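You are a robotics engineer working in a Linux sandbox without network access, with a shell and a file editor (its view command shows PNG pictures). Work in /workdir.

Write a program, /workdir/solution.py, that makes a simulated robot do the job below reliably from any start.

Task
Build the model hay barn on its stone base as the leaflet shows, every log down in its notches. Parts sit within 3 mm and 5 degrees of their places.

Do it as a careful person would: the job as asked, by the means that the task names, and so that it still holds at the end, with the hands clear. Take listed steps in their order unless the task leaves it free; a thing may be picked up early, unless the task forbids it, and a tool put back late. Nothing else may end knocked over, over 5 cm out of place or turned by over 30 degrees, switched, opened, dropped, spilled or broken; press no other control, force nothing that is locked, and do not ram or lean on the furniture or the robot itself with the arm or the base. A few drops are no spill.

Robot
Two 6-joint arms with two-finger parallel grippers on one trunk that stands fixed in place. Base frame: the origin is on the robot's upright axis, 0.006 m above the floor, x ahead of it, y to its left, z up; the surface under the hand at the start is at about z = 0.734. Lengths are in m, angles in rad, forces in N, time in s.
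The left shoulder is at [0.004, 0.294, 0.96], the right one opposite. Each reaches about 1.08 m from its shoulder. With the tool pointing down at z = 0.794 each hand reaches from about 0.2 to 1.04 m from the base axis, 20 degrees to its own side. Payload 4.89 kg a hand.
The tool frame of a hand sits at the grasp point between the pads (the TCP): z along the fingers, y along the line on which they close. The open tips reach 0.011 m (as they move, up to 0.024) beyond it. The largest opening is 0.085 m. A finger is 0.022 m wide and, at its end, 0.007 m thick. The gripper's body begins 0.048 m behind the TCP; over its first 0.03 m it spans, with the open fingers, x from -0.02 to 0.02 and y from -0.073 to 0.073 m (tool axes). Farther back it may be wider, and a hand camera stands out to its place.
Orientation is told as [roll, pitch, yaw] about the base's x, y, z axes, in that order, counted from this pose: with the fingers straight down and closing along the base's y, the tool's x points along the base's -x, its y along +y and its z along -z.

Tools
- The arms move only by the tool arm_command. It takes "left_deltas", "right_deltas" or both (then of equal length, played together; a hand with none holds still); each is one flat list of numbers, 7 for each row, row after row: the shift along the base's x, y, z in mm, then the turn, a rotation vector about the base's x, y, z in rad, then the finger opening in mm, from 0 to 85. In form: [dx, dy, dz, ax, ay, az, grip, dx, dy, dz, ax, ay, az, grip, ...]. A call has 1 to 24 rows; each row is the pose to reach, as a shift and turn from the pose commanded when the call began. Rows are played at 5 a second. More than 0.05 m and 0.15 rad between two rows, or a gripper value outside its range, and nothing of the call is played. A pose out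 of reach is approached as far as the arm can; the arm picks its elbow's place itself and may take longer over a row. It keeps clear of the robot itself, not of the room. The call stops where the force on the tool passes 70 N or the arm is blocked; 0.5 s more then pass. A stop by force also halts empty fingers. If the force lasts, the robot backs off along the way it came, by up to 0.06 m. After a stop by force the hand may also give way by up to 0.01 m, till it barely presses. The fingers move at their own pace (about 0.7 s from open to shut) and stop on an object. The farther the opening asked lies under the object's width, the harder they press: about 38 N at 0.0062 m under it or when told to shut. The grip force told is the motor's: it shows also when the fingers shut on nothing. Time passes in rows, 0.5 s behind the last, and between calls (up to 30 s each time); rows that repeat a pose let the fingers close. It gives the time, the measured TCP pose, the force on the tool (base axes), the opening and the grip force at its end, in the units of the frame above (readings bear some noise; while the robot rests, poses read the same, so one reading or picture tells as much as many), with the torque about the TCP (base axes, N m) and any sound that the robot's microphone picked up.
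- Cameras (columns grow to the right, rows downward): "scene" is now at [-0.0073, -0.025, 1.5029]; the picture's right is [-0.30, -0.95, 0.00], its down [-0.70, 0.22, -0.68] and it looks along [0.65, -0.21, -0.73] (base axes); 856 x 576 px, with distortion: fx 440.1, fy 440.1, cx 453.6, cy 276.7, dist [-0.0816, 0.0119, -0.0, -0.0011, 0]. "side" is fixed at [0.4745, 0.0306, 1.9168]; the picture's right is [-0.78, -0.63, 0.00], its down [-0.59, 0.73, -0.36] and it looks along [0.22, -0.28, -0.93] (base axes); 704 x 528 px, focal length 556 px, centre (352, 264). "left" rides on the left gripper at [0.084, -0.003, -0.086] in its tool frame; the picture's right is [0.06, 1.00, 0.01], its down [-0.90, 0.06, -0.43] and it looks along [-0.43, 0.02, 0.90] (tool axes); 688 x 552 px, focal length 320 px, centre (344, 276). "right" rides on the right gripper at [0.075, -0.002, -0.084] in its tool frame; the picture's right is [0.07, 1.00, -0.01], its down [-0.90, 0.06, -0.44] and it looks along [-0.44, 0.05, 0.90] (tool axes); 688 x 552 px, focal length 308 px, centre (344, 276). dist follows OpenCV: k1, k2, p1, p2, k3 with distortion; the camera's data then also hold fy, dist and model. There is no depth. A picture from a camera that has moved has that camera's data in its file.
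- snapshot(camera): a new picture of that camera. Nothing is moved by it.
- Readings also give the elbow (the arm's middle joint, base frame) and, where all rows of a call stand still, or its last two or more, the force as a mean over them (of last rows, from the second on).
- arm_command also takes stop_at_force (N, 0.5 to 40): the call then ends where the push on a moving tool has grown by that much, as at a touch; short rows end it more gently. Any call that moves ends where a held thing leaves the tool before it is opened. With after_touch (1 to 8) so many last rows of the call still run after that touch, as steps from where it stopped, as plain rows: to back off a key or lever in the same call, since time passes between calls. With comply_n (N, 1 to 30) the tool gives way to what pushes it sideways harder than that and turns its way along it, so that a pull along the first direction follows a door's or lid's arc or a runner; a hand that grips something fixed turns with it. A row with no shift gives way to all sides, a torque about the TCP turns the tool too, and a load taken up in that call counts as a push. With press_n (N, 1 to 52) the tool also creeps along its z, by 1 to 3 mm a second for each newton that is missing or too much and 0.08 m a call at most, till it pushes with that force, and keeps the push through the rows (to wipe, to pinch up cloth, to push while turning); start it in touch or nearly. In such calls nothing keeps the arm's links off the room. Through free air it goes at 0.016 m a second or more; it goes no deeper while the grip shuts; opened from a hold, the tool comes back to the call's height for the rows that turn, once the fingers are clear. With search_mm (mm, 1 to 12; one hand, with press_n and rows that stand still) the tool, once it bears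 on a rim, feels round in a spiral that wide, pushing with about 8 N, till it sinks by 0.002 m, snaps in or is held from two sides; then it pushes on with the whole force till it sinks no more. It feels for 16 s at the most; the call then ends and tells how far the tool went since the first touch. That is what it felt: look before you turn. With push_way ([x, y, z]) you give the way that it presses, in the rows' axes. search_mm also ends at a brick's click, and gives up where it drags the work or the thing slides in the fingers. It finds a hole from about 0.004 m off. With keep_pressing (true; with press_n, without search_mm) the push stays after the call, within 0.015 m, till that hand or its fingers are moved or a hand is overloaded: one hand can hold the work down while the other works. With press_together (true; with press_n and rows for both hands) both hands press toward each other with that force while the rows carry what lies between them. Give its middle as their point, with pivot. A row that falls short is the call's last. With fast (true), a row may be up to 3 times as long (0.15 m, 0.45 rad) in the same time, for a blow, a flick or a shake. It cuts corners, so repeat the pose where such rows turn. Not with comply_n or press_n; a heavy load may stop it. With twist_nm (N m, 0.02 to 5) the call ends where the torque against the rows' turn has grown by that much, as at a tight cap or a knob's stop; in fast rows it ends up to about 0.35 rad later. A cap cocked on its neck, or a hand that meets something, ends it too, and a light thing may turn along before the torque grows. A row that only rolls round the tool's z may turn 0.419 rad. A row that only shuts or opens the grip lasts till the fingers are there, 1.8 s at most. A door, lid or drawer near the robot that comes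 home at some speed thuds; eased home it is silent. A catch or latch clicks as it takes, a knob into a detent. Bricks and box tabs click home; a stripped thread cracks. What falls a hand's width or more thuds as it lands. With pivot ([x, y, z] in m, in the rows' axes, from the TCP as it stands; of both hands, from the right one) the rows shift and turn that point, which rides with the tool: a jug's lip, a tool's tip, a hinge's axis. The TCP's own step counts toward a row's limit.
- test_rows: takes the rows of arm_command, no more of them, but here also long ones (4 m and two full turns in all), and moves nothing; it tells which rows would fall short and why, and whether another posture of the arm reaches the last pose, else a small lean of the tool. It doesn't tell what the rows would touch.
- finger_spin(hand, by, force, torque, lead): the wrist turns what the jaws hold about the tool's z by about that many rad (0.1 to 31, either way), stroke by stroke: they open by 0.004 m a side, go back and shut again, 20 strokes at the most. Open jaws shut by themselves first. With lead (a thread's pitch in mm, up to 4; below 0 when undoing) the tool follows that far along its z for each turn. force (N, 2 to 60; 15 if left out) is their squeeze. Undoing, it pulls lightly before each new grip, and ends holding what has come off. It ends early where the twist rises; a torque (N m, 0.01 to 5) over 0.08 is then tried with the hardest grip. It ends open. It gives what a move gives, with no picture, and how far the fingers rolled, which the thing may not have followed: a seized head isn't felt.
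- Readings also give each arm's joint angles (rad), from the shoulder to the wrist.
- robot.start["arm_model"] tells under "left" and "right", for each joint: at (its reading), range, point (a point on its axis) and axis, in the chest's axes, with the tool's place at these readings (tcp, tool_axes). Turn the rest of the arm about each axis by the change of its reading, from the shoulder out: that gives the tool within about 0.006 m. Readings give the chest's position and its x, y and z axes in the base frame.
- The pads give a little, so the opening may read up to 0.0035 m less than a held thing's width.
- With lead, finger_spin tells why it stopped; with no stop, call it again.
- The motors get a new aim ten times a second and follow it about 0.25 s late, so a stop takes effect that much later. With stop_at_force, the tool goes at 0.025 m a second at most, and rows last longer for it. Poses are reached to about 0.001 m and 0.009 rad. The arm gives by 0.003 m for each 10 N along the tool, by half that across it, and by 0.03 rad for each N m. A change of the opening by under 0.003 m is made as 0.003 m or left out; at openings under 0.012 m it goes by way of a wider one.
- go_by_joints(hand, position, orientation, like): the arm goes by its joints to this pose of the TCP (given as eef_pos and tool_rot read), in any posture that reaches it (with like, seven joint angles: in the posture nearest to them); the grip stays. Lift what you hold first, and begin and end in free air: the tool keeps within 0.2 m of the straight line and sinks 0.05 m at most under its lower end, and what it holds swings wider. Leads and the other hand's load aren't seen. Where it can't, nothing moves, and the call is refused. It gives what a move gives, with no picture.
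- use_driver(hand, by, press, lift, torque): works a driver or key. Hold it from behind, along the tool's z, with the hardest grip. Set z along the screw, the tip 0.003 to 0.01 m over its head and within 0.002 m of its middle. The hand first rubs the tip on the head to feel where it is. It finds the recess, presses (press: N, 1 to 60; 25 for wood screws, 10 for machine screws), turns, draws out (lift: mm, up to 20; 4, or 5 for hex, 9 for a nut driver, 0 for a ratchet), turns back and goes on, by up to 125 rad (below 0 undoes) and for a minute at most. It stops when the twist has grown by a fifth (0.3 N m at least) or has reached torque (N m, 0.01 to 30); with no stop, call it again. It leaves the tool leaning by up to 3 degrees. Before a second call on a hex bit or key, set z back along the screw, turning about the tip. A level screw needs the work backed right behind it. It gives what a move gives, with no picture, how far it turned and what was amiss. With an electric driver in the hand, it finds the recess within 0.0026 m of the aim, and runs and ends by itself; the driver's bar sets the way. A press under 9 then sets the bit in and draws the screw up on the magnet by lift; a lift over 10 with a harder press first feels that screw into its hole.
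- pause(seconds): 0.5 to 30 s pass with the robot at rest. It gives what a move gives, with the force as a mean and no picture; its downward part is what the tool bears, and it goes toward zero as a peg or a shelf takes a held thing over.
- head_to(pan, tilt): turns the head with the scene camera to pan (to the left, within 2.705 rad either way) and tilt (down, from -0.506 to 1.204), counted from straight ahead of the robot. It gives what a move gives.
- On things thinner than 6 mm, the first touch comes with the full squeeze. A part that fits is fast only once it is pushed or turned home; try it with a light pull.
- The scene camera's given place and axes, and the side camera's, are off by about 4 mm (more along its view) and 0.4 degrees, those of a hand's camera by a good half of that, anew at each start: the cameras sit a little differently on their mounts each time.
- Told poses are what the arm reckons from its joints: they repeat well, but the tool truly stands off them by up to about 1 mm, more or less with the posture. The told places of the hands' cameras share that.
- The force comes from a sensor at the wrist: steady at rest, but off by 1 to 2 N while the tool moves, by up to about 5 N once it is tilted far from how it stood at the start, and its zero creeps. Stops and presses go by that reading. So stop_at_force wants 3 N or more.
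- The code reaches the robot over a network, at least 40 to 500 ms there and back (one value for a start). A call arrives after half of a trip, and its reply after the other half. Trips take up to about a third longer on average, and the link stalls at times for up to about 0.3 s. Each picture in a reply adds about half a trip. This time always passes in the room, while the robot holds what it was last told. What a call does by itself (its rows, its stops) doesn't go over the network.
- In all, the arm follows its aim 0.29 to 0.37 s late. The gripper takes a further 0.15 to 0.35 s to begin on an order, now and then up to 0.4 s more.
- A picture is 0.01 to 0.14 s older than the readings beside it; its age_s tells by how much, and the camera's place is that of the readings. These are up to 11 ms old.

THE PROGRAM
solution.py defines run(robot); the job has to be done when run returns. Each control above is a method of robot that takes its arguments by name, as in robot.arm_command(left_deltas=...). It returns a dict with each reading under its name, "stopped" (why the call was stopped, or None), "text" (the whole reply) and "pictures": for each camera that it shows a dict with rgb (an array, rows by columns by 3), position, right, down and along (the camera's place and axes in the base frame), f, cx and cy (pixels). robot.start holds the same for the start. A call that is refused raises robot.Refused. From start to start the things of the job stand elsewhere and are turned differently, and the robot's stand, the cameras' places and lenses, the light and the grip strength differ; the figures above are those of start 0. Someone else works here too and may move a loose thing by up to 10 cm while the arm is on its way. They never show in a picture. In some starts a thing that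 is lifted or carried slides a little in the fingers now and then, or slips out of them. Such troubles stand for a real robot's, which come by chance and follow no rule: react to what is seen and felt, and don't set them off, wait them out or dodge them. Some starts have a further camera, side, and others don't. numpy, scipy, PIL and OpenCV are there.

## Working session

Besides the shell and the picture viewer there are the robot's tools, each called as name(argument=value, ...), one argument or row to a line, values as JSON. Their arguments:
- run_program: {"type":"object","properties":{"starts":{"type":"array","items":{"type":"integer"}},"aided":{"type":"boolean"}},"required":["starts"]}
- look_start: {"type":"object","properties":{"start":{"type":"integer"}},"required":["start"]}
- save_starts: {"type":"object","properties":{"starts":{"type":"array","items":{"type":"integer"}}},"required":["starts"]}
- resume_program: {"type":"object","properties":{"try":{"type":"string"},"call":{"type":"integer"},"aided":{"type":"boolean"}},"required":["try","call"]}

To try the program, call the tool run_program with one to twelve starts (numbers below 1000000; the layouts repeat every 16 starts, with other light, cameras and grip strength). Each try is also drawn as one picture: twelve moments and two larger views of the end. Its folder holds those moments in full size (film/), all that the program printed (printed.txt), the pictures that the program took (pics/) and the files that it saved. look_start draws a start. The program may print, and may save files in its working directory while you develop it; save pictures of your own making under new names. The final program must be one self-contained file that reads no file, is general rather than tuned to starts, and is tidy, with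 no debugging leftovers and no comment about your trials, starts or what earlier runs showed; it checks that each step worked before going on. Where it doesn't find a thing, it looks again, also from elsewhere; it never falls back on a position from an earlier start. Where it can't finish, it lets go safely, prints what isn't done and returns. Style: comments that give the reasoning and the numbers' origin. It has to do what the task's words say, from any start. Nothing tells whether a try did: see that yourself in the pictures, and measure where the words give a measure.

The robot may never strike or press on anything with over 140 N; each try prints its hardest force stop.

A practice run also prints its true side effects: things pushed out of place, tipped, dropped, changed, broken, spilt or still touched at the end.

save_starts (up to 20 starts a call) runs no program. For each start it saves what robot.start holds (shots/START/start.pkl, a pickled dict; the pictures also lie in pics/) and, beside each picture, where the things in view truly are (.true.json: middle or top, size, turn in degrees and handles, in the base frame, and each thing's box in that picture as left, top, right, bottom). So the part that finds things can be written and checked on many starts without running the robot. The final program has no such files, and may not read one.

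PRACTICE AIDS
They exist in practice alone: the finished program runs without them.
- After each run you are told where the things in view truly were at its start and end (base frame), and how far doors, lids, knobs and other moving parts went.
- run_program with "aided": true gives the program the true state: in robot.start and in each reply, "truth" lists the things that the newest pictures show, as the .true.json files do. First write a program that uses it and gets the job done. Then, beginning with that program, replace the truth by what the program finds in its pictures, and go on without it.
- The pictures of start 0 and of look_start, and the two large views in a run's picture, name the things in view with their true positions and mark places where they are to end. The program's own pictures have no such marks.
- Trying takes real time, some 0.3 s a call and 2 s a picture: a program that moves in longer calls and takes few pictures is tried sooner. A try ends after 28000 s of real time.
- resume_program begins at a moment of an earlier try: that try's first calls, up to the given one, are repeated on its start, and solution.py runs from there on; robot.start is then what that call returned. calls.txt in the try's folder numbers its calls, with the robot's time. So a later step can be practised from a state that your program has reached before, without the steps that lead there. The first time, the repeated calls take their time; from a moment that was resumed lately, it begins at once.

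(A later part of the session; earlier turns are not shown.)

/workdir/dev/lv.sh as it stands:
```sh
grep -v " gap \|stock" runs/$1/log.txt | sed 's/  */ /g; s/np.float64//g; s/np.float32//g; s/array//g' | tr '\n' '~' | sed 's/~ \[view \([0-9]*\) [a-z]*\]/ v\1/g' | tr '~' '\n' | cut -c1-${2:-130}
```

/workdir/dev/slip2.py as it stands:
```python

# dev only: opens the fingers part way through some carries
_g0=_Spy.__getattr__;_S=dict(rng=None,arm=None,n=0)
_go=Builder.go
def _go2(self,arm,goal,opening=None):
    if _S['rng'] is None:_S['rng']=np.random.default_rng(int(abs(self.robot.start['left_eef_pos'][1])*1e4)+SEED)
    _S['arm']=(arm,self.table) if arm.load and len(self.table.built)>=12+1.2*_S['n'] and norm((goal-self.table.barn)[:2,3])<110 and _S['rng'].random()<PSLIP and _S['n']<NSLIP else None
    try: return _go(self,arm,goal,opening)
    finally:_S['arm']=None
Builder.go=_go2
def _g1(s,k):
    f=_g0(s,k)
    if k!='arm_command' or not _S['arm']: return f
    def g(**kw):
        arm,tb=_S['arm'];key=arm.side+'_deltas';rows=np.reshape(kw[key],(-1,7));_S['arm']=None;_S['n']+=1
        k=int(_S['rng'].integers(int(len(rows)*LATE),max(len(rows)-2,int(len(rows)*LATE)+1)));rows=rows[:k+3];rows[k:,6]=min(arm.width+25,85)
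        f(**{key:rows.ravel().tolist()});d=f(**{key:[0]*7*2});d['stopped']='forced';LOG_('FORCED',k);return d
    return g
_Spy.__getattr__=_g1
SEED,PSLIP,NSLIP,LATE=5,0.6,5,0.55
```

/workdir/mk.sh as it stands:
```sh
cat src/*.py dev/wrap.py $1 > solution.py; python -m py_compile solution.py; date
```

run_program(
  starts=[469,485,447,439,440,441,442,443],
)

```text
start 469: the program ran to its end; ended at 762 s after 368 calls; force stops 0; side effects: none; picture: runs/031_start469/film.png
truly, at the start (base frame, m): barn base middle [0.848, -0.06, 0.753], turned -86.0 degrees; short log middle [0.823, 0.112, 0.748], turned -163.0 degrees; short log middle [0.743, -0.509, 0.748], turned 65.0 degrees; long log middle [0.676, 0.019, 0.748], turned -73.0 degrees; long log middle [0.765, -0.258, 0.748], turned 1.0 degrees; short log middle [1.07, -0.456, 0.748], turned 9.0 degrees; short log middle [0.945, -0.42, 0.748], turned 106.0 degrees; long log middle [0.791, -0.342, 0.748], turned -9.0 degrees; long log middle [0.841, 0.253, 0.748], turned -8.0 degrees; short log middle [0.831, 0.211, 0.748], turned 173.0 degrees; short log middle [0.895, -0.612, 0.748], turned -170.0 degrees; long log middle [0.866, 0.443, 0.748], turned -168.0 degrees; long log middle [0.781, -0.409, 0.748], turned 1.0 degrees; long log middle [1.089, -0.514, 0.748], turned -176.0 degrees; gable middle [0.848, 0.31, 0.759], turned -4.0 degrees; roof panel middle [1.09, 0.338, 0.747], turned -122.0 degrees
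truly, at the end (base frame, m): barn base middle [0.848, -0.06, 0.753], turned -86.0 degrees; short log middle [0.844, 0.006, 0.769], turned -177.0 degrees; short log middle [0.852, -0.127, 0.792], turned 3.0 degrees; long log middle [0.804, -0.063, 0.78], turned -87.0 degrees; long log middle [0.892, -0.058, 0.78], turned 94.0 degrees; short log middle [0.844, 0.006, 0.814], turned 4.0 degrees; short log middle [0.852, -0.126, 0.769], turned -177.0 degrees; long log middle [0.804, -0.063, 0.803], turned 93.0 degrees; long log middle [0.803, -0.063, 0.826], turned -86.0 degrees; short log middle [0.844, 0.005, 0.792], turned -177.0 degrees; short log middle [0.852, -0.126, 0.814], turned -177.0 degrees; long log middle [0.891, -0.058, 0.826], turned 94.0 degrees; long log middle [0.892, -0.058, 0.803], turned 94.0 degrees; long log middle [0.847, -0.06, 0.871], turned -86.0 degrees; gable middle [0.843, 0.006, 0.848], turned 4.0 degrees; roof panel middle [0.794, -0.063, 0.864], turned 94.0 degrees
a gable slipped out
The barn is built.

start 485: the program ran to its end; ended at 789 s after 343 calls; force stops 0; side effects: none; picture: runs/031_start485/film.png
truly, at the start (base frame, m): barn base middle [0.848, -0.06, 0.753], turned -86.0 degrees; short log middle [0.823, 0.112, 0.748], turned -163.0 degrees; short log middle [0.743, -0.509, 0.748], turned 65.0 degrees; long log middle [0.676, 0.019, 0.748], turned -73.0 degrees; long log middle [0.765, -0.258, 0.748], turned 1.0 degrees; short log middle [1.07, -0.456, 0.748], turned 9.0 degrees; short log middle [0.945, -0.42, 0.748], turned 106.0 degrees; long log middle [0.791, -0.342, 0.748], turned -9.0 degrees; long log middle [0.841, 0.253, 0.748], turned -8.0 degrees; short log middle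 [0.831, 0.211, 0.748], turned 173.0 degrees; short log middle [0.895, -0.612, 0.748], turned -170.0 degrees; long log middle [0.866, 0.443, 0.748], turned -168.0 degrees; long log middle [0.781, -0.409, 0.748], turned 1.0 degrees; long log middle [1.089, -0.514, 0.748], turned -176.0 degrees; gable middle [0.848, 0.31, 0.759], turned -4.0 degrees; roof panel middle [1.09, 0.338, 0.747], turned -122.0 degrees
truly, at the end (base frame, m): barn base middle [0.847, -0.06, 0.753], turned -86.0 degrees; short log middle [0.843, 0.005, 0.769], turned -176.0 degrees; short log middle [0.852, -0.126, 0.792], turned 4.0 degrees; long log middle [0.803, -0.063, 0.78], turned -86.0 degrees; long log middle [0.891, -0.057, 0.78], turned 94.0 degrees; short log middle [0.843, 0.006, 0.814], turned 4.0 degrees; short log middle [0.851, -0.126, 0.769], turned -176.0 degrees; long log middle [0.803, -0.063, 0.803], turned 94.0 degrees; long log middle [0.803, -0.063, 0.826], turned -87.0 degrees; short log middle [0.843, 0.006, 0.792], turned -176.0 degrees; short log middle [0.851, -0.126, 0.814], turned -176.0 degrees; long log middle [0.891, -0.058, 0.826], turned 93.0 degrees; long log middle [0.891, -0.057, 0.803], turned 94.0 degrees; long log middle [0.847, -0.06, 0.871], turned -87.0 degrees; gable middle [0.842, 0.005, 0.848], turned 4.0 degrees; roof panel middle [0.793, -0.063, 0.864], turned 94.0 degrees
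The barn is built.

start 447: the program ran to its end; ended at 745 s after 341 calls; force stops 0; side effects: none; picture: runs/031_start447/film.png
truly, at the start (base frame, m): barn base middle [0.812, -0.164, 0.764], turned -102.0 degrees; short log middle [0.794, -0.709, 0.759], turned 81.0 degrees; short log middle [0.692, -0.69, 0.759], turned 79.0 degrees; long log middle [0.703, -0.517, 0.759], turned -168.0 degrees; long log middle [0.719, -0.414, 0.759], turned -5.0 degrees; short log middle [0.838, -0.385, 0.759], turned 170.0 degrees; short log middle [0.798, -0.584, 0.759], turned -26.0 degrees; long log middle [0.941, -0.682, 0.759], turned 69.0 degrees; long log middle [0.974, -0.551, 0.759], turned 173.0 degrees; short log middle [1.025, -0.462, 0.759], turned -21.0 degrees; short log middle [0.706, 0.087, 0.759], turned -16.0 degrees; long log middle [0.935, 0.347, 0.759], turned -179.0 degrees; long log middle [0.758, 0.021, 0.759], turned 0.0 degrees; long log middle [0.64, -0.116, 0.759], turned 64.0 degrees; gable middle [0.793, 0.157, 0.77], turned -8.0 degrees; roof panel middle [1.05, 0.137, 0.758], turned 157.0 degrees
truly, at the end (base frame, m): barn base middle [0.812, -0.164, 0.764], turned -102.0 degrees; short log middle [0.797, -0.228, 0.826], turned 167.0 degrees; short log middle [0.827, -0.099, 0.803], turned 167.0 degrees; long log middle [0.855, -0.173, 0.815], turned -102.0 degrees; long log middle [0.769, -0.154, 0.815], turned 78.0 degrees; short log middle [0.798, -0.228, 0.781], turned 168.0 degrees; short log middle [0.798, -0.228, 0.803], turned -13.0 degrees; long log middle [0.812, -0.164, 0.882], turned 78.0 degrees; long log middle [0.855, -0.173, 0.837], turned -102.0 degrees; short log middle [0.826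, -0.099, 0.826], turned -13.0 degrees; short log middle [0.827, -0.099, 0.781], turned -13.0 degrees; long log middle [0.768, -0.154, 0.837], turned 77.0 degrees; long log middle [0.855, -0.173, 0.792], turned 77.0 degrees; long log middle [0.769, -0.154, 0.792], turned 77.0 degrees; gable middle [0.826, -0.1, 0.86], turned -12.0 degrees; roof panel middle [0.864, -0.176, 0.876], turned -102.0 degrees
the long log doesn't lie as it did
The barn is built.

start 439: the program ran to its end; ended at 1077 s after 527 calls; force stops 0; side effects: none; picture: runs/031_start439/film.png
truly, at the start (base frame, m): barn base middle [0.598, -0.173, 0.766], turned -18.0 degrees; short log middle [1.018, -0.519, 0.761], turned 180.0 degrees; short log middle [0.741, -0.007, 0.761], turned -179.0 degrees; long log middle [0.966, -0.468, 0.761], turned 10.0 degrees; long log middle [0.724, -0.37, 0.761], turned 10.0 degrees; short log middle [0.694, 0.176, 0.761], turned -166.0 degrees; short log middle [0.726, 0.11, 0.761], turned 7.0 degrees; long log middle [0.741, -0.311, 0.761], turned 15.0 degrees; long log middle [0.883, -0.634, 0.761], turned 180.0 degrees; short log middle [0.659, -0.434, 0.761], turned -5.0 degrees; short log middle [0.728, -0.478, 0.761], turned 4.0 degrees; long log middle [0.732, -0.532, 0.761], turned -168.0 degrees; long log middle [0.711, 0.059, 0.761], turned 13.0 degrees; long log middle [0.828, -0.581, 0.761], turned 179.0 degrees; gable middle [0.597, 0.233, 0.772], turned -1.0 degrees; roof panel middle [0.928, 0.184, 0.76], turned 34.0 degrees
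truly, at the end (base frame, m): barn base middle [0.598, -0.173, 0.766], turned -18.0 degrees; short log middle [0.66, -0.194, 0.828], turned -108.0 degrees; short log middle [0.661, -0.194, 0.782], turned -108.0 degrees; long log middle [0.585, -0.215, 0.839], turned -17.0 degrees; long log middle [0.584, -0.216, 0.816], turned -18.0 degrees; short log middle [0.534, -0.154, 0.828], turned -108.0 degrees; short log middle [0.534, -0.153, 0.805], turned 72.0 degrees; long log middle [0.584, -0.216, 0.794], turned -18.0 degrees; long log middle [0.611, -0.132, 0.816], turned 162.0 degrees; short log middle [0.535, -0.154, 0.782], turned 72.0 degrees; short log middle [0.66, -0.194, 0.805], turned 72.0 degrees; long log middle [0.598, -0.173, 0.884], turned 163.0 degrees; long log middle [0.611, -0.132, 0.794], turned -18.0 degrees; long log middle [0.611, -0.131, 0.839], turned 163.0 degrees; gable middle [0.661, -0.193, 0.862], turned 73.0 degrees; roof panel middle [0.581, -0.224, 0.877], turned -17.0 degrees
a long log slipped out
a long log slipped out
a gable slipped out
a gable slipped out
a gable slipped out
a long log slipped out
a long log slipped out
The barn is built.

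start 440: the program ran to its end; ended at 674 s after 292 calls; force stops 0; side effects: none; picture: runs/031_start440/film.png
truly, at the start (base frame, m): barn base middle [0.7, -0.203, 0.754], turned -154.0 degrees; short log middle [0.964, -0.623, 0.749], turned -147.0 degrees; short log middle [0.932, -0.492, 0.749], turned 168.0 degrees; long log middle [0.594, -0.667, 0.749], turned -179.0 degrees; long log middle [0.722, -0.414, 0.749], turned 14.0 degrees; short log middle [0.604, -0.606, 0.749], turned 175.0 degrees; short log middle [0.67, 0.035, 0.749], turned 1.0 degrees; long log middle [0.826, -0.338, 0.749], turned -2.0 degrees; long log middle [0.651, 0.141, 0.749], turned 3.0 degrees; short log middle [0.753, -0.497, 0.749], turned -172.0 degrees; short log middle [0.673, -0.559, 0.749], turned -16.0 degrees; long log middle [0.767, -0.67, 0.749], turned 60.0 degrees; long log middle [0.67, 0.089, 0.749], turned -175.0 degrees; long log middle [0.727, -0.045, 0.749], turned 9.0 degrees; gable middle [0.73, 0.331, 0.76], turned -167.0 degrees; roof panel middle [1.022, 0.129, 0.748], turned -162.0 degrees
truly, at the end (base frame, m): barn base middle [0.7, -0.203, 0.754], turned -154.0 degrees; short log middle [0.76, -0.174, 0.816], turned 116.0 degrees; short log middle [0.76, -0.174, 0.793], turned 115.0 degrees; long log middle [0.719, -0.243, 0.827], turned -154.0 degrees; long log middle [0.719, -0.243, 0.804], turned 25.0 degrees; short log middle [0.641, -0.231, 0.816], turned 116.0 degrees; short log middle [0.641, -0.231, 0.77], turned -65.0 degrees; long log middle [0.719, -0.242, 0.782], turned 25.0 degrees; long log middle [0.681, -0.163, 0.827], turned 25.0 degrees; short log middle [0.76, -0.174, 0.77], turned 115.0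 degrees; short log middle [0.641, -0.232, 0.793], turned -65.0 degrees; long log middle [0.701, -0.204, 0.872], turned 26.0 degrees; long log middle [0.681, -0.163, 0.804], turned -155.0 degrees; long log middle [0.682, -0.163, 0.782], turned 25.0 degrees; gable middle [0.76, -0.175, 0.85], turned 115.0 degrees; roof panel middle [0.676, -0.156, 0.866], turned -155.0 degrees
The barn is built.

start 441: the program ran to its end; ended at 862 s after 390 calls; force stops 0; side effects: none; picture: runs/031_start441/film.png
truly, at the start (base frame, m): barn base middle [0.641, -0.212, 0.755], turned 75.0 degrees; short log middle [0.662, -0.482, 0.749], turned -7.0 degrees; short log middle [0.879, -0.74, 0.749], turned 160.0 degrees; long log middle [0.792, -0.677, 0.749], turned 4.0 degrees; long log middle [0.867, -0.618, 0.749], turned -17.0 degrees; short log middle [0.841, -0.468, 0.749], turned -68.0 degrees; short log middle [0.613, -0.402, 0.749], turned -178.0 degrees; long log middle [0.644, -0.756, 0.749], turned 163.0 degrees; long log middle [0.717, 0.106, 0.749], turned -6.0 degrees; short log middle [0.747, 0.005, 0.749], turned -176.0 degrees; short log middle [0.767, 0.058, 0.749], turned -4.0 degrees; long log middle [0.693, -0.547, 0.749], turned -1.0 degrees; long log middle [0.556, -0.649, 0.749], turned -9.0 degrees; long log middle [0.745, -0.065, 0.749], turned -9.0 degrees; gable middle [0.796, 0.155, 0.761], turned -12.0 degrees; roof panel middle [0.991, 0.118, 0.748], turned -129.0 degrees
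truly, at the end (base frame, m): barn base middle [0.641, -0.212, 0.755], turned 75.0 degrees; short log middle [0.624, -0.276, 0.794], turned -15.0 degrees; short log middle [0.658, -0.148, 0.816], turned 165.0 degrees; long log middle [0.683, -0.223, 0.828], turned 75.0 degrees; long log middle [0.599, -0.201, 0.805], turned 75.0 degrees; short log middle [0.624, -0.275, 0.816], turned -15.0 degrees; short log middle [0.624, -0.276, 0.771], turned 165.0 degrees; long log middle [0.598, -0.2, 0.828], turned -105.0 degrees; long log middle [0.598, -0.2, 0.782], turned -105.0 degrees; short log middle [0.658, -0.148, 0.771], turned 165.0 degrees; short log middle [0.658, -0.148, 0.794], turned -15.0 degrees; long log middle [0.684, -0.224, 0.805], turned 75.0 degrees; long log middle [0.642, -0.212, 0.873], turned 75.0 degrees; long log middle [0.684, -0.223, 0.782], turned 75.0 degrees; gable middle [0.658, -0.148, 0.85], turned -15.0 degrees; roof panel middle [0.59, -0.198, 0.866], turned 75.0 degrees
a long log slipped out
The barn is built.

start 442: the program ran to its end; ended at 641 s after 309 calls; force stops 0; side effects: none; picture: runs/031_start442/film.png
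truly, at the start (base frame, m): barn base middle [0.612, 0.061, 0.747], turned 13.0 degrees; short log middle [0.998, -0.243, 0.742], turned -14.0 degrees; short log middle [0.533, -0.251, 0.742], turned 179.0 degrees; long log middle [0.773, -0.465, 0.742], turned -156.0 degrees; long log middle [0.852, -0.178, 0.742], turned -81.0 degrees; short log middle [0.665, 0.406, 0.742], turned 3.0 degrees; short log middle [0.72, -0.406, 0.742], turned 9.0 degrees; long log middle [0.711, -0.131, 0.742], turned -3.0 degrees; long log middle [1.033, -0.432, 0.742], turned 174.0 degrees; short log middle [0.696, -0.179, 0.742], turned -9.0 degrees; short log middle [0.687, 0.225, 0.742], turned 180.0 degrees; long log middle [0.673, 0.338, 0.742], turned 9.0 degrees; long log middle [0.689, 0.271, 0.742], turned -1.0 degrees; long log middle [0.738, -0.299, 0.742], turned -163.0 degrees; gable middle [0.513, 0.302, 0.753], turned 78.0 degrees; roof panel middle [0.883, 0.397, 0.741], turned 92.0 degrees
truly, at the end (base frame, m): barn base middle [0.612, 0.061, 0.747], turned 13.0 degrees; short log middle [0.677, 0.075, 0.808], turned 103.0 degrees; short log middle [0.548, 0.047, 0.786], turned 102.0 degrees; long log middle [0.603, 0.104, 0.82], turned -168.0 degrees; long log middle [0.622, 0.018, 0.82], turned 13.0 degrees; short log middle [0.677, 0.075, 0.786], turned -78.0 degrees; short log middle [0.548, 0.047, 0.808], turned 103.0 degrees; long log middle [0.622, 0.018, 0.774], turned 12.0 degrees; long log middle [0.613, 0.06, 0.865], turned -168.0 degrees; short log middle [0.548, 0.047, 0.763], turned -77.0 degrees; short log middle [0.677, 0.076, 0.763], turned 103.0 degrees; long log middle [0.603, 0.104, 0.797], turned 12.0 degrees; long log middle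 [0.603, 0.104, 0.774], turned 12.0 degrees; long log middle [0.622, 0.018, 0.797], turned -168.0 degrees; gable middle [0.548, 0.046, 0.842], turned 102.0 degrees; roof panel middle [0.601, 0.113, 0.858], turned 12.0 degrees
The barn is built.

start 443: the program ran to its end; ended at 879 s after 373 calls; force stops 0; side effects: none; picture: runs/031_start443/film.png
truly, at the start (base frame, m): barn base middle [0.654, -0.172, 0.759], turned -179.0 degrees; short log middle [0.984, -0.525, 0.754], turned 13.0 degrees; short log middle [0.777, -0.593, 0.754], turned -34.0 degrees; long log middle [0.777, -0.381, 0.754], turned 20.0 degrees; long log middle [0.81, -0.297, 0.754], turned 0.0 degrees; short log middle [0.691, 0.078, 0.754], turned -170.0 degrees; short log middle [0.619, -0.648, 0.754], turned 96.0 degrees; long log middle [1.059, -0.375, 0.754], turned -179.0 degrees; long log middle [0.744, 0.204, 0.754], turned 9.0 degrees; short log middle [0.964, -0.607, 0.754], turned 20.0 degrees; short log middle [0.682, 0.019, 0.754], turned 0.0 degrees; long log middle [0.699, 0.131, 0.754], turned 9.0 degrees; long log middle [1.041, -0.453, 0.754], turned 1.0 degrees; long log middle [0.76, -0.482, 0.754], turned -156.0 degrees; gable middle [0.749, 0.283, 0.765], turned 23.0 degrees; roof panel middle [0.966, 0.283, 0.753], turned -105.0 degrees
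truly, at the end (base frame, m): barn base middle [0.654, -0.172, 0.759], turned -179.0 degrees; short log middle [0.72, -0.171, 0.82], turned 91.0 degrees; short log middle [0.72, -0.171, 0.798], turned 91.0 degrees; long log middle [0.654, -0.216, 0.809], turned 1.0 degrees; long log middle [0.654, -0.216, 0.786], turned 1.0 degrees; short log middle [0.588, -0.173, 0.775], turned 91.0 degrees; short log middle [0.588, -0.173, 0.798], turned -89.0 degrees; long log middle [0.653, -0.171, 0.877], turned -179.0 degrees; long log middle [0.653, -0.128, 0.809], turned 1.0 degrees; short log middle [0.588, -0.173, 0.82], turned 91.0 degrees; short log middle [0.72, -0.171, 0.775], turned -89.0 degrees; long log middle [0.653, -0.128, 0.786], turned 1.0 degrees; long log middle [0.653, -0.128, 0.832], turned 1.0 degrees; long log middle [0.654, -0.216, 0.832], turned -179.0 degrees; gable middle [0.587, -0.172, 0.854], turned -89.0 degrees; roof panel middle [0.654, -0.225, 0.87], turned -179.0 degrees
a short log slipped out
a long log slipped out
the fingers didn't get hold of the roof panel
The barn is built.
```

```bash
cd /workdir && python dev/t46.py $(ls runs | grep '^031'); grep -h "drop at" runs/0{28,30,31}*/log.txt | sed 's/  */ /g' | cut -c1-120; sh dev/lv.sh 031_start439 130 | grep -v "held\|base \[\|gripped\| pick\| down\| shift\| push\| done" | tail -42
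```

```text
031_start439 top +0.1 base +0.1 | r (0, -14, 0, 0)    fin -0.0 done -0.1 lean -0.5 S | l (0, -14, 0, 0)    fin +0.1 done +0.1 lean +0.3 S
031_start440 top +0.1 base +0.0 | r (0, -14, 0, 0)    fin +0.2 done +0.2 lean +0.3 S | l (0, -14, -32, 0)  fin -1.6 done -0.2 lean +0.7 S
031_start441 top -0.2 base +0.3 | r (0, -14, 0, 0)    fin +0.0 done -0.1 lean -0.1 S | l (0, -14, 0, 0)    fin -0.2 done -0.4 lean -0.2 S
031_start442 top +0.4 base +0.4 | l (0, -14, 0, 0)    fin +0.1 done +0.2 lean +0.4 S | l (0, -14, 0, 0)    fin +0.1 done -0.2 lean -0.3 S
031_start443 top +0.3 base +0.0 | r (0, -14, 0, 0)    fin +0.7 done +0.3 lean +0.3 S | l (0, -14, -24, 0)  fin -0.1 done -0.1 lean -0.2 S
031_start447 top -0.1 base -0.0 | r (0, -14, -16, 0)  fin +0.3 done -0.1 lean +0.1 S | r (0, -14, -24, 0)  fin +0.1 done -0.3 lean +0.6 S
031_start469 top +0.1 base -0.4 | l (0, -14, 0, 0)    fin +1.0 done +0.4 lean -0.7 S | l (0, -14, -32, 0)  fin +1.3 done +0.6 lean -0.3  
031_start485 top -0.4 base +0.8 | l (0, -14, 0, 0)    fin +0.5 done -0.1 lean +0.2 S | l (0, -14, 48, 0)   fin -1.3 done -0.8 lean -0.8 S
drop at [ 803.2 -168.8 820.2 179. 15.6 -179.9] barn [ 136. -266. 89.1 179. 15.6 167.6]
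drop at [ 777.3 -380.5 830.5 -179.3 0.3 -160.3] barn [-120.3 210.8 87.9 -179.3 0.3 18.9]
drop at [ 748.7 282.9 843.3 -179.9 0.1 -157.5] barn [-100.6 -453.2 100.7 -179.9 0.1 21.8]
drop at [818.9 65.7 869.1 179.9 -0.5 124.8] barn [126.8 21.4 132.3 179.9 -0.5 31.4]
drop at [1080.4 -513.5 826.4 -179.9 32. -176.4] barn [-467.6 -204. 89.6 -179.9 32. 90. ]
drop at [ 732.3 -531.5 838. 179.9 -0.1 -167.3] barn [-237.2 300.4 87.9 179.9 -0.1 30.4]
drop at [ 828.2 -580.2 837.4 -179.8 0.2 178.5] barn [-343.4 317.7 87.3 -179.8 0.2 16.2]
drop at [567.1 51.8 880.9 179.8 -0.1 127.3] barn [ 97.4 -205.1 130.8 179.8 -0.1 -35.1]
drop at [560.6 21.7 910.5 179.5 0.2 123.9] barn [ 94.4 -174.4 160.4 179.5 0.2 -38.5]
drop at [ 622.3 16.3 850.7 -179.9 0.1 169.6] barn [ 34. -187.8 100.6 -179.9 0.1 7.3]
drop at [ 754.1 -534. 841.9 -152.8 0. 15.5] barn [-258.8 296.2 91.8 -152.8 -0. -146.8]
drop at [508.2 91.9 839.3 167.6 -5.3 -46.9] barn [ 165.5 -225.4 89.2 167.6 -5.3 150.8]
drop at [ 567.9 -522.5 825.4 180. 0. -166.1] barn [-318.8 -10.9 87.1 180. 0. 119.2]
drop at [639.1 -47.7 815.8 180. -0.2 139.9] barn [ 12.8 -123.9 73.2 -180. -0.2 -40.8]
drop at [ 809.8 -296.5 830.6 179.4 -0.3 -179.4] barn [-154.8 126.6 88.1 179.4 -0.3 -0.1]
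drop at [ 848. 310.1 837.1 -179.8 0.2 175.4] barn [ 369.8 -22. 100. -179.8 0.2 82.1]
gable left (0, 0, 0, 0) [597. 233.] seat 560.4 v89
drop at [567.1 51.8 880.9 179.8 -0.1 127.3] barn [ 97.4 -205.1 130.8 179.8 -0.1 -35.1]
!! a gable slipped out v91 v92 v93 v94 v95
 stray 3685 0.61 [('gable', ([569.9, 80.6, 750.1, 0.4, -0.3, -38. ]), 0.88)]
studied [567. 52.1 861.5] 5 13 []
gable left (0, 0, 0, 0) [570. 81.] seat 586.2 v96
drop at [560.6 21.7 910.5 179.5 0.2 123.9] barn [ 94.4 -174.4 160.4 179.5 0.2 -38.5]
!! a gable slipped out v98 v99 v100 v101 v102
 stray 4730 0.59 [('gable', ([572.7, 59.5, 759.7, -89. , -0.5, -46.7]), 0.82)]
studied [560.8 21.7 891.4] 5 13 []
gable left (0, 0, 0, 0) [661. 327.] seat 614.7 v103
gable left (1, -12, 0, 0) [573. 59.] table 646.2 v107
 hand over (0, 18, 8, 0) [636.7 52.5 814.7 45.3 -6. 19.6] v109
 put [622.3 15.5 750.1 0. 0. -10.5] [ 0.1 0.9 0. 0.2 -0.1 0. ] [0.8 0.6 0.6] v112
gable left (0, 0, 0, 0) [622. 16.] seat 687.9 v113
drop at [ 622.3 16.3 850.7 -179.9 0.1 169.6] barn [ 34. -187.8 100.6 -179.9 0.1 7.3]
!! a gable slipped out v114 v115 v116 v117 v118
 stray 4504 0.61 [('gable', ([622.6, 26.5, 761.5, -89.6, 0.1, -1.7]), 0.9)]
studied [622.4 16.2 832.3] 4 14 []
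gable left (1, -12, 0, 0) [623. 27.] table 728.9 v119
 hand over (0, 36, 0, 0) [633.9 51.3 814.5 45.1 -0.3 25.3] v121
 put [622.3 15.5 750.1 0. 0. -5.6] [ 0.5 0.5 -0.1 -0.1 -0.1 -0.1] [0.7 0. 1. ] v124
gable right (0, 0, 0, 0) [622. 16.] seat 787.6 v125
long log right (1, np.int64(-20), 0, 18) [ 735. -536.] table 811.4 v129
drop at [ 754.1 -534. 841.9 -152.8 0. 15.5] barn [-258.8 296.2 91.8 -152.8 -0. -146.8]
!! a long log slipped out v130 v131 v132 v133 v134
 stray 3291 1.01 [('long log', ([ 731.6, -519.6, 761.2, 90. , 0.4, 12.3]), 0.83)]
studied [ 731.5 -527.1 822.3] 3 15 []
long log right (1, 0, 0, 0) [ 736. -541.] table 842.1 v135
 hand over (0, 40, 0, 0) [512.4 79.4 822.4 45.3 -0.3 155.3] v137
drop at [508.2 91.9 839.3 167.6 -5.3 -46.9] barn [ 165.5 -225.4 89.2 167.6 -5.3 150.8]
!! a long log slipped out v139 v140 v141 v142 v143
 stray 3126 0.96 [('long log', ([509.9, 39.6, 761. , 89.8, 0.6, -42.6]), 0.83)]
studied [533.4 59.1 825. ] 3 15 []
long log left (1, 0, 0, 0) [510. 40.] table 910.2 v144
 hand over (0, 40, 0, 0) [637.2 44.3 822.3 45. -0.7 25.7] v146
 put [622.3 15.5 750.1 0. 0. -4.3] [-0.1 -0.1 -0.3 0. -0.1 -0.1] [1.8 0.3 1.1] v149
long log left (0, 0, 0, 0) [622. 16.] seat 948.0 v150
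roof panel right (0, -14, 0, 0) [ 884. -127.] seat 968.6 v154
roof panel left (0, -14, 0, 0) [936. 187.] seat 998.8 v159
!! The barn is built.
cpu 133.796304896
```

```bash
cd /workdir && sed "s/>=12+1.2\*_S\['n'\]/>=5+2.2*_S['n']/; s/SEED,PSLIP,NSLIP,LATE=.*/SEED,PSLIP,NSLIP,LATE=11,0.7,6,0.6/" dev/slip2.py > dev/slip3.py && tail -1 dev/slip3.py && sh mk.sh dev/slip3.py
```

```text
SEED,PSLIP,NSLIP,LATE=11,0.7,6,0.6
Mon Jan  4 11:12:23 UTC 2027
```

run_program(
  starts=[444,445,446,448,449,450,451,452],
)

```text
start 444: the program ran to its end; ended at 913 s after 458 calls; force stops 0; side effects: none; picture: runs/032_start444/film.png
truly, at the start (base frame, m): barn base middle [0.768, -0.139, 0.749], turned -105.0 degrees; short log middle [0.894, -0.574, 0.743], turned 69.0 degrees; short log middle [0.773, 0.056, 0.743], turned 178.0 degrees; long log middle [1.025, -0.42, 0.743], turned -29.0 degrees; long log middle [0.692, -0.37, 0.743], turned 165.0 degrees; short log middle [0.686, 0.125, 0.743], turned 26.0 degrees; short log middle [0.569, -0.494, 0.743], turned 25.0 degrees; long log middle [0.688, -0.31, 0.743], turned -13.0 degrees; long log middle [0.831, 0.2, 0.743], turned -8.0 degrees; short log middle [0.918, -0.459, 0.743], turned 5.0 degrees; short log middle [0.722, -0.467, 0.743], turned -10.0 degrees; long log middle [0.823, 0.367, 0.743], turned -180.0 degrees; long log middle [1.09, -0.543, 0.743], turned -151.0 degrees; long log middle [0.715, -0.556, 0.743], turned 177.0 degrees; gable middle [0.882, 0.242, 0.754], turned -5.0 degrees; roof panel middle [0.973, 0.038, 0.742], turned -91.0 degrees
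truly, at the end (base frame, m): barn base middle [0.768, -0.139, 0.749], turned -105.0 degrees; short log middle [0.785, -0.076, 0.81], turned -15.0 degrees; short log middle [0.785, -0.075, 0.765], turned 165.0 degrees; long log middle [0.81, -0.151, 0.822], turned 75.0 degrees; long log middle [0.811, -0.15, 0.776], turned -105.0 degrees; short log middle [0.786, -0.075, 0.788], turned -16.0 degrees; short log middle [0.751, -0.203, 0.81], turned -15.0 degrees; long log middle [0.726, -0.127, 0.776], turned 75.0 degrees; long log middle [0.726, -0.128, 0.799], turned -105.0 degrees; short log middle [0.751, -0.203, 0.788], turned -16.0 degrees; short log middle [0.751, -0.203, 0.765], turned -15.0 degrees; long log middle [0.725, -0.128, 0.822], turned 75.0 degrees; long log middle [0.767, -0.139, 0.867], turned -105.0 degrees; long log middle [0.811, -0.151, 0.799], turned -105.0 degrees; gable middle [0.784, -0.076, 0.844], turned -15.0 degrees; roof panel middle [0.819, -0.153, 0.86], turned 75.0 degrees
a short log slipped out
a long log slipped out
a short log slipped out
a gable slipped out
a gable slipped out
a roof panel slipped out
The barn is built.

start 445: the program ran to its end; ended at 957 s after 448 calls; force stops 0; side effects: none; picture: runs/032_start445/film.png
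truly, at the start (base frame, m): barn base middle [0.656, -0.274, 0.763], turned -5.0 degrees; short log middle [0.843, -0.522, 0.758], turned 50.0 degrees; short log middle [0.724, 0.074, 0.758], turned 3.0 degrees; long log middle [0.648, -0.629, 0.758], turned 8.0 degrees; long log middle [0.661, -0.502, 0.758], turned -18.0 degrees; short log middle [0.65, -0.565, 0.758], turned 2.0 degrees; short log middle [0.559, -0.736, 0.758], turned -132.0 degrees; long log middle [0.589, -0.407, 0.758], turned -16.0 degrees; long log middle [0.829, -0.749, 0.758], turned 148.0 degrees; short log middle [0.937, -0.7, 0.758], turned -86.0 degrees; short log middle [0.712, -0.855, 0.758], turned 3.0 degrees; long log middle [0.709, -0.007, 0.758], turned -10.0 degrees; long log middle [0.714, -0.05, 0.758], turned -11.0 degrees; long log middle [0.745, -0.138, 0.758], turned -11.0 degrees; gable middle [0.747, 0.144, 0.769], turned -12.0 degrees; roof panel middle [0.969, 0.021, 0.757], turned -41.0 degrees
truly, at the end (base frame, m): barn base middle [0.656, -0.274, 0.763], turned -5.0 degrees; short log middle [0.722, -0.28, 0.802], turned 85.0 degrees; short log middle [0.59, -0.268, 0.78], turned -95.0 degrees; long log middle [0.652, -0.319, 0.836], turned -5.0 degrees; long log middle [0.652, -0.319, 0.814], turned -5.0 degrees; short log middle [0.722, -0.28, 0.78], turned 85.0 degrees; short log middle [0.59, -0.269, 0.802], turned 85.0 degrees; long log middle [0.653, -0.318, 0.791], turned -5.0 degrees; long log middle [0.659, -0.231, 0.836], turned 175.0 degrees; short log middle [0.59, -0.269, 0.825], turned 85.0 degrees; short log middle [0.721, -0.28, 0.825], turned -95.0 degrees; long log middle [0.655, -0.275, 0.881], turned -5.0 degrees; long log middle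 [0.659, -0.231, 0.814], turned -5.0 degrees; long log middle [0.66, -0.231, 0.791], turned -5.0 degrees; gable middle [0.589, -0.269, 0.859], turned -95.0 degrees; roof panel middle [0.652, -0.328, 0.875], turned -5.0 degrees
a short log slipped out
a short log slipped out
a short log slipped out
a long log slipped out
a roof panel slipped out
a roof panel slipped out
The barn is built.

start 446: the program ran to its end; ended at 1240 s after 509 calls; force stops 0; side effects: none; picture: runs/032_start446/film.png
truly, at the start (base frame, m): barn base middle [0.603, -0.153, 0.755], turned 3.0 degrees; short log middle [0.691, 0.137, 0.75], turned 9.0 degrees; short log middle [0.739, -0.437, 0.75], turned -16.0 degrees; long log middle [0.512, -0.51, 0.75], turned -5.0 degrees; long log middle [0.702, -0.362, 0.75], turned -18.0 degrees; short log middle [0.855, -0.644, 0.75], turned 87.0 degrees; short log middle [0.706, -0.576, 0.75], turned -16.0 degrees; long log middle [0.724, -0.296, 0.75], turned -8.0 degrees; long log middle [0.688, 0.182, 0.75], turned 4.0 degrees; short log middle [0.931, -0.376, 0.75], turned -10.0 degrees; short log middle [0.715, -0.501, 0.75], turned -2.0 degrees; long log middle [0.909, -0.527, 0.75], turned 167.0 degrees; long log middle [0.716, 0.069, 0.75], turned 9.0 degrees; long log middle [0.721, -0.004, 0.75], turned -2.0 degrees; gable middle [0.695, 0.284, 0.761], turned -19.0 degrees; roof panel middle [0.905, 0.134, 0.749], turned -105.0 degrees
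truly, at the end (base frame, m): barn base middle [0.603, -0.153, 0.755], turned 3.0 degrees; short log middle [0.669, -0.15, 0.771], turned -87.0 degrees; short log middle [0.537, -0.156, 0.771], turned 93.0 degrees; long log middle [0.603, -0.153, 0.873], turned -177.0 degrees; long log middle [0.605, -0.197, 0.805], turned 3.0 degrees; short log middle [0.669, -0.15, 0.817], turned -88.0 degrees; short log middle [0.538, -0.155, 0.817], turned -88.0 degrees; long log middle [0.605, -0.196, 0.783], turned 3.0 degrees; long log middle [0.602, -0.109, 0.828], turned 3.0 degrees; short log middle [0.669, -0.149, 0.794], turned 93.0 degrees; short log middle [0.537, -0.156, 0.794], turned 93.0 degrees; long log middle [0.606, -0.197, 0.828], turned -177.0 degrees; long log middle [0.601, -0.109, 0.805], turned 3.0 degrees; long log middle [0.601, -0.109, 0.783], turned 3.0 degrees; gable middle [0.669, -0.15, 0.851], turned -87.0 degrees; roof panel middle [0.605, -0.206, 0.867], turned 3.0 degrees
a short log slipped out
a short log slipped out
a short log slipped out
a long log slipped out
a gable slipped out
a roof panel slipped out
The barn is built.

start 448: the program ran to its end; ended at 996 s after 441 calls; force stops 0; side effects: none; picture: runs/032_start448/film.png
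truly, at the start (base frame, m): barn base middle [0.599, -0.148, 0.75], turned 135.0 degrees; short log middle [0.741, 0.115, 0.745], turned -176.0 degrees; short log middle [0.782, -0.477, 0.745], turned -26.0 degrees; long log middle [0.674, -0.698, 0.745], turned 171.0 degrees; long log middle [0.68, -0.646, 0.745], turned 180.0 degrees; short log middle [0.849, -0.611, 0.745], turned -2.0 degrees; short log middle [0.651, -0.579, 0.745], turned 3.0 degrees; long log middle [0.679, -0.514, 0.745], turned 165.0 degrees; long log middle [0.984, -0.568, 0.745], turned -67.0 degrees; short log middle [0.911, -0.711, 0.745], turned 147.0 degrees; short log middle [0.67, -0.33, 0.745], turned -165.0 degrees; long log middle [0.737, 0.063, 0.745], turned -7.0 degrees; long log middle [0.719, 0.004, 0.745], turned 1.0 degrees; long log middle [0.783, -0.257, 0.745], turned -87.0 degrees; gable middle [0.652, 0.162, 0.756], turned -173.0 degrees; roof panel middle [0.907, 0.07, 0.744], turned -84.0 degrees
truly, at the end (base frame, m): barn base middle [0.599, -0.148, 0.75], turned 135.0 degrees; short log middle [0.552, -0.102, 0.767], turned -134.0 degrees; short log middle [0.646, -0.195, 0.789], turned 45.0 degrees; long log middle [0.63, -0.117, 0.823], turned 135.0 degrees; long log middle [0.567, -0.179, 0.823], turned 135.0 degrees; short log middle [0.645, -0.195, 0.812], turned 45.0 degrees; short log middle [0.552, -0.102, 0.789], turned 45.0 degrees; long log middle [0.568, -0.179, 0.801], turned 135.0 degrees; long log middle [0.598, -0.148, 0.868], turned -45.0 degrees; short log middle [0.552, -0.101, 0.812], turned -135.0 degrees; short log middle [0.646, -0.194, 0.767], turned -134.0 degrees; long log middle [0.568, -0.18, 0.778], turned -45.0 degrees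; long log middle [0.63, -0.117, 0.778], turned -45.0 degrees; long log middle [0.63, -0.117, 0.801], turned -45.0 degrees; gable middle [0.551, -0.101, 0.846], turned -135.0 degrees; roof panel middle [0.56, -0.185, 0.862], turned -45.0 degrees
a short log slipped out
a long log slipped out
a short log slipped out
a long log slipped out
a gable slipped out
The barn is built.

start 449: the program ran to its end; ended at 1095 s after 520 calls; force stops 0; side effects: none; picture: runs/032_start449/film.png
truly, at the start (base frame, m): barn base middle [0.745, -0.024, 0.754], turned -88.0 degrees; short log middle [1.091, -0.401, 0.749], turned -32.0 degrees; short log middle [0.707, -0.503, 0.749], turned 13.0 degrees; long log middle [0.806, -0.308, 0.749], turned 8.0 degrees; long log middle [0.746, 0.166, 0.749], turned 9.0 degrees; short log middle [0.764, -0.187, 0.749], turned 171.0 degrees; short log middle [0.725, -0.253, 0.749], turned 177.0 degrees; long log middle [0.749, 0.243, 0.749], turned 5.0 degrees; long log middle [0.481, 0.287, 0.749], turned 4.0 degrees; short log middle [1.025, -0.28, 0.749], turned -152.0 degrees; short log middle [0.577, 0.079, 0.749], turned -116.0 degrees; long log middle [0.959, -0.461, 0.749], turned -59.0 degrees; long log middle [0.75, -0.418, 0.749], turned 179.0 degrees; long log middle [0.567, -0.407, 0.749], turned 41.0 degrees; gable middle [0.689, 0.452, 0.76], turned 162.0 degrees; roof panel middle [0.962, 0.356, 0.748], turned -30.0 degrees
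truly, at the end (base frame, m): barn base middle [0.745, -0.024, 0.754], turned -88.0 degrees; short log middle [0.743, 0.042, 0.815], turned 2.0 degrees; short log middle [0.743, 0.042, 0.793], turned 2.0 degrees; long log middle [0.789, -0.022, 0.804], turned 92.0 degrees; long log middle [0.701, -0.024, 0.781], turned -88.0 degrees; short log middle [0.747, -0.089, 0.77], turned -178.0 degrees; short log middle [0.748, -0.09, 0.793], turned -178.0 degrees; long log middle [0.789, -0.022, 0.781], turned -88.0 degrees; long log middle [0.701, -0.025, 0.804], turned -88.0 degrees; short log middle [0.747, -0.09, 0.815], turned -178.0 degrees; short log middle [0.743, 0.043, 0.77], turned -178.0 degrees; long log middle [0.745, -0.024, 0.872], turned 92.0 degrees; long log middle [0.701, -0.025, 0.827], turned -88.0 degrees; long log middle [0.789, -0.023, 0.827], turned 92.0 degrees; gable middle [0.747, -0.09, 0.849], turned 2.0 degrees; roof panel middle [0.691, -0.025, 0.865], turned -88.0 degrees
a short log slipped out
a long log slipped out
a short log slipped out
a long log slipped out
a gable slipped out
a roof panel slipped out
The barn is built.

start 450: the program ran to its end; ended at 1778 s after 808 calls; force stops 0; side effects: none; picture: runs/032_start450/film.png
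truly, at the start (base frame, m): barn base middle [0.658, -0.166, 0.754], turned -2.0 degrees; short log middle [0.792, -0.573, 0.749], turned -32.0 degrees; short log middle [0.592, -0.366, 0.749], turned 18.0 degrees; long log middle [0.547, -0.479, 0.749], turned 165.0 degrees; long log middle [0.658, 0.109, 0.749], turned -176.0 degrees; short log middle [0.846, -0.666, 0.749], turned 178.0 degrees; short log middle [0.956, -0.53, 0.749], turned 13.0 degrees; long log middle [0.817, -0.434, 0.749], turned -152.0 degrees; long log middle [0.671, 0.158, 0.749], turned -171.0 degrees; short log middle [0.642, -0.667, 0.749], turned 83.0 degrees; short log middle [0.629, -0.558, 0.749], turned -20.0 degrees; long log middle [0.53, -0.611, 0.749], turned -72.0 degrees; long log middle [0.667, 0.051, 0.749], turned 10.0 degrees; long log middle [0.782, -0.018, 0.749], turned 4.0 degrees; gable middle [0.82, 0.216, 0.76], turned -90.0 degrees; roof panel middle [0.991, 0.185, 0.748], turned 161.0 degrees
truly, at the end (base frame, m): barn base middle [0.658, -0.166, 0.754], turned -2.0 degrees; short log middle [0.724, -0.168, 0.793], turned -92.0 degrees; short log middle [0.592, -0.165, 0.77], turned 88.0 degrees; long log middle [0.658, -0.167, 0.872], turned 178.0 degrees; long log middle [0.659, -0.122, 0.804], turned 178.0 degrees; short log middle [0.592, -0.165, 0.815], turned -92.0 degrees; short log middle [0.724, -0.169, 0.815], turned 88.0 degrees; long log middle [0.656, -0.211, 0.804], turned 179.0 degrees; long log middle [0.659, -0.123, 0.827], turned 178.0 degrees; short log middle [0.592, -0.164, 0.793], turned -92.0 degrees; short log middle [0.724, -0.169, 0.77], turned 88.0 degrees; long log middle [0.657, -0.211, 0.827], turned -2.0 degrees; long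 log middle [0.657, -0.211, 0.781], turned -2.0 degrees; long log middle [0.659, -0.123, 0.781], turned -2.0 degrees; gable middle [0.592, -0.165, 0.849], turned -92.0 degrees; roof panel middle [0.66, -0.114, 0.865], turned 178.0 degrees
a short log slipped out
a short log slipped out
the short log needs another grasp
a short log slipped out
a long log slipped out
a gable slipped out
a gable slipped out
a long log slipped out
a roof panel slipped out
The barn is built.

start 451: the program ran to its end; ended at 1074 s after 562 calls; force stops 0; side effects: none; picture: runs/032_start451/film.png
truly, at the start (base frame, m): barn base middle [0.696, -0.103, 0.748], turned -82.0 degrees; short log middle [0.963, -0.359, 0.743], turned 154.0 degrees; short log middle [0.642, -0.361, 0.743], turned 10.0 degrees; long log middle [0.701, -0.449, 0.743], turned 155.0 degrees; long log middle [0.73, 0.109, 0.743], turned 1.0 degrees; short log middle [0.694, 0.063, 0.743], turned 5.0 degrees; short log middle [0.605, -0.626, 0.743], turned -64.0 degrees; long log middle [0.563, -0.501, 0.743], turned 174.0 degrees; long log middle [0.676, 0.151, 0.743], turned -173.0 degrees; short log middle [0.706, 0.209, 0.743], turned 172.0 degrees; short log middle [0.699, -0.292, 0.743], turned 12.0 degrees; long log middle [0.752, -0.593, 0.743], turned -135.0 degrees; long log middle [0.969, -0.534, 0.743], turned 88.0 degrees; long log middle [0.872, -0.484, 0.743], turned 93.0 degrees; gable middle [0.668, 0.282, 0.754], turned 16.0 degrees; roof panel middle [0.889, 0.135, 0.742], turned -95.0 degrees
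truly, at the end (base frame, m): barn base middle [0.696, -0.103, 0.748], turned -82.0 degrees; short log middle [0.706, -0.167, 0.81], turned -172.0 degrees; short log middle [0.706, -0.168, 0.787], turned 8.0 degrees; long log middle [0.654, -0.108, 0.799], turned -82.0 degrees; long log middle [0.74, -0.096, 0.776], turned -82.0 degrees; short log middle [0.687, -0.037, 0.765], turned 8.0 degrees; short log middle [0.689, -0.036, 0.81], turned 7.0 degrees; long log middle [0.741, -0.096, 0.799], turned 98.0 degrees; long log middle [0.653, -0.108, 0.776], turned 98.0 degrees; short log middle [0.688, -0.037, 0.787], turned -172.0 degrees; short log middle [0.706, -0.168, 0.765], turned 8.0 degrees; long log middle [0.655, -0.107, 0.821], turned -83.0 degrees; long log middle [0.742, -0.096, 0.821], turned -83.0 degrees; long log middle [0.698, -0.101, 0.866], turned -83.0 degrees; gable middle [0.69, -0.036, 0.844], turned 7.0 degrees; roof panel middle [0.752, -0.096, 0.86], turned -83.0 degrees
a long log slipped out
a long log slipped out
a long log slipped out
a long log slipped out
a gable slipped out
a roof panel slipped out
the roof panel doesn't go down
the roof panel doesn't go down
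The barn is built.

start 452: the program ran to its end; ended at 1087 s after 455 calls; force stops 0; side effects: none; picture: runs/032_start452/film.png
truly, at the start (base frame, m): barn base middle [0.699, -0.224, 0.749], turned 12.0 degrees; short log middle [0.539, -0.451, 0.744], turned 72.0 degrees; short log middle [0.746, -0.761, 0.744], turned -20.0 degrees; long log middle [0.758, -0.493, 0.744], turned 0.0 degrees; long log middle [0.738, 0.006, 0.744], turned 7.0 degrees; short log middle [0.883, -0.611, 0.744], turned 8.0 degrees; short log middle [0.904, -0.547, 0.744], turned 10.0 degrees; long log middle [0.892, -0.408, 0.744], turned -17.0 degrees; long log middle [0.655, -0.637, 0.744], turned 11.0 degrees; short log middle [1.014, -0.697, 0.744], turned 105.0 degrees; short log middle [0.708, -0.56, 0.744], turned 8.0 degrees; long log middle [0.764, 0.059, 0.744], turned 0.0 degrees; long log middle [0.772, 0.103, 0.744], turned -4.0 degrees; long log middle [0.82, -0.042, 0.744], turned 4.0 degrees; gable middle [0.797, 0.213, 0.755], turned -8.0 degrees; roof panel middle [1.012, 0.096, 0.743], turned -26.0 degrees
truly, at the end (base frame, m): barn base middle [0.699, -0.224, 0.749], turned 12.0 degrees; short log middle [0.635, -0.238, 0.766], turned 102.0 degrees; short log middle [0.635, -0.238, 0.811], turned -78.0 degrees; long log middle [0.709, -0.267, 0.8], turned 12.0 degrees; long log middle [0.69, -0.181, 0.8], turned 12.0 degrees; short log middle [0.635, -0.237, 0.788], turned -78.0 degrees; short log middle [0.764, -0.21, 0.788], turned -78.0 degrees; long log middle [0.709, -0.267, 0.777], turned 12.0 degrees; long log middle [0.699, -0.225, 0.867], turned 13.0 degrees; short log middle [0.764, -0.21, 0.811], turned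 103.0 degrees; short log middle [0.764, -0.21, 0.766], turned -78.0 degrees; long log middle [0.69, -0.181, 0.822], turned 12.0 degrees; long log middle [0.709, -0.267, 0.822], turned 12.0 degrees; long log middle [0.691, -0.181, 0.777], turned 12.0 degrees; gable middle [0.635, -0.239, 0.845], turned -78.0 degrees; roof panel middle [0.688, -0.172, 0.861], turned 12.0 degrees
a short log slipped out
a long log slipped out
a short log slipped out
a long log slipped out
a gable slipped out
a roof panel slipped out
The barn is built.
```

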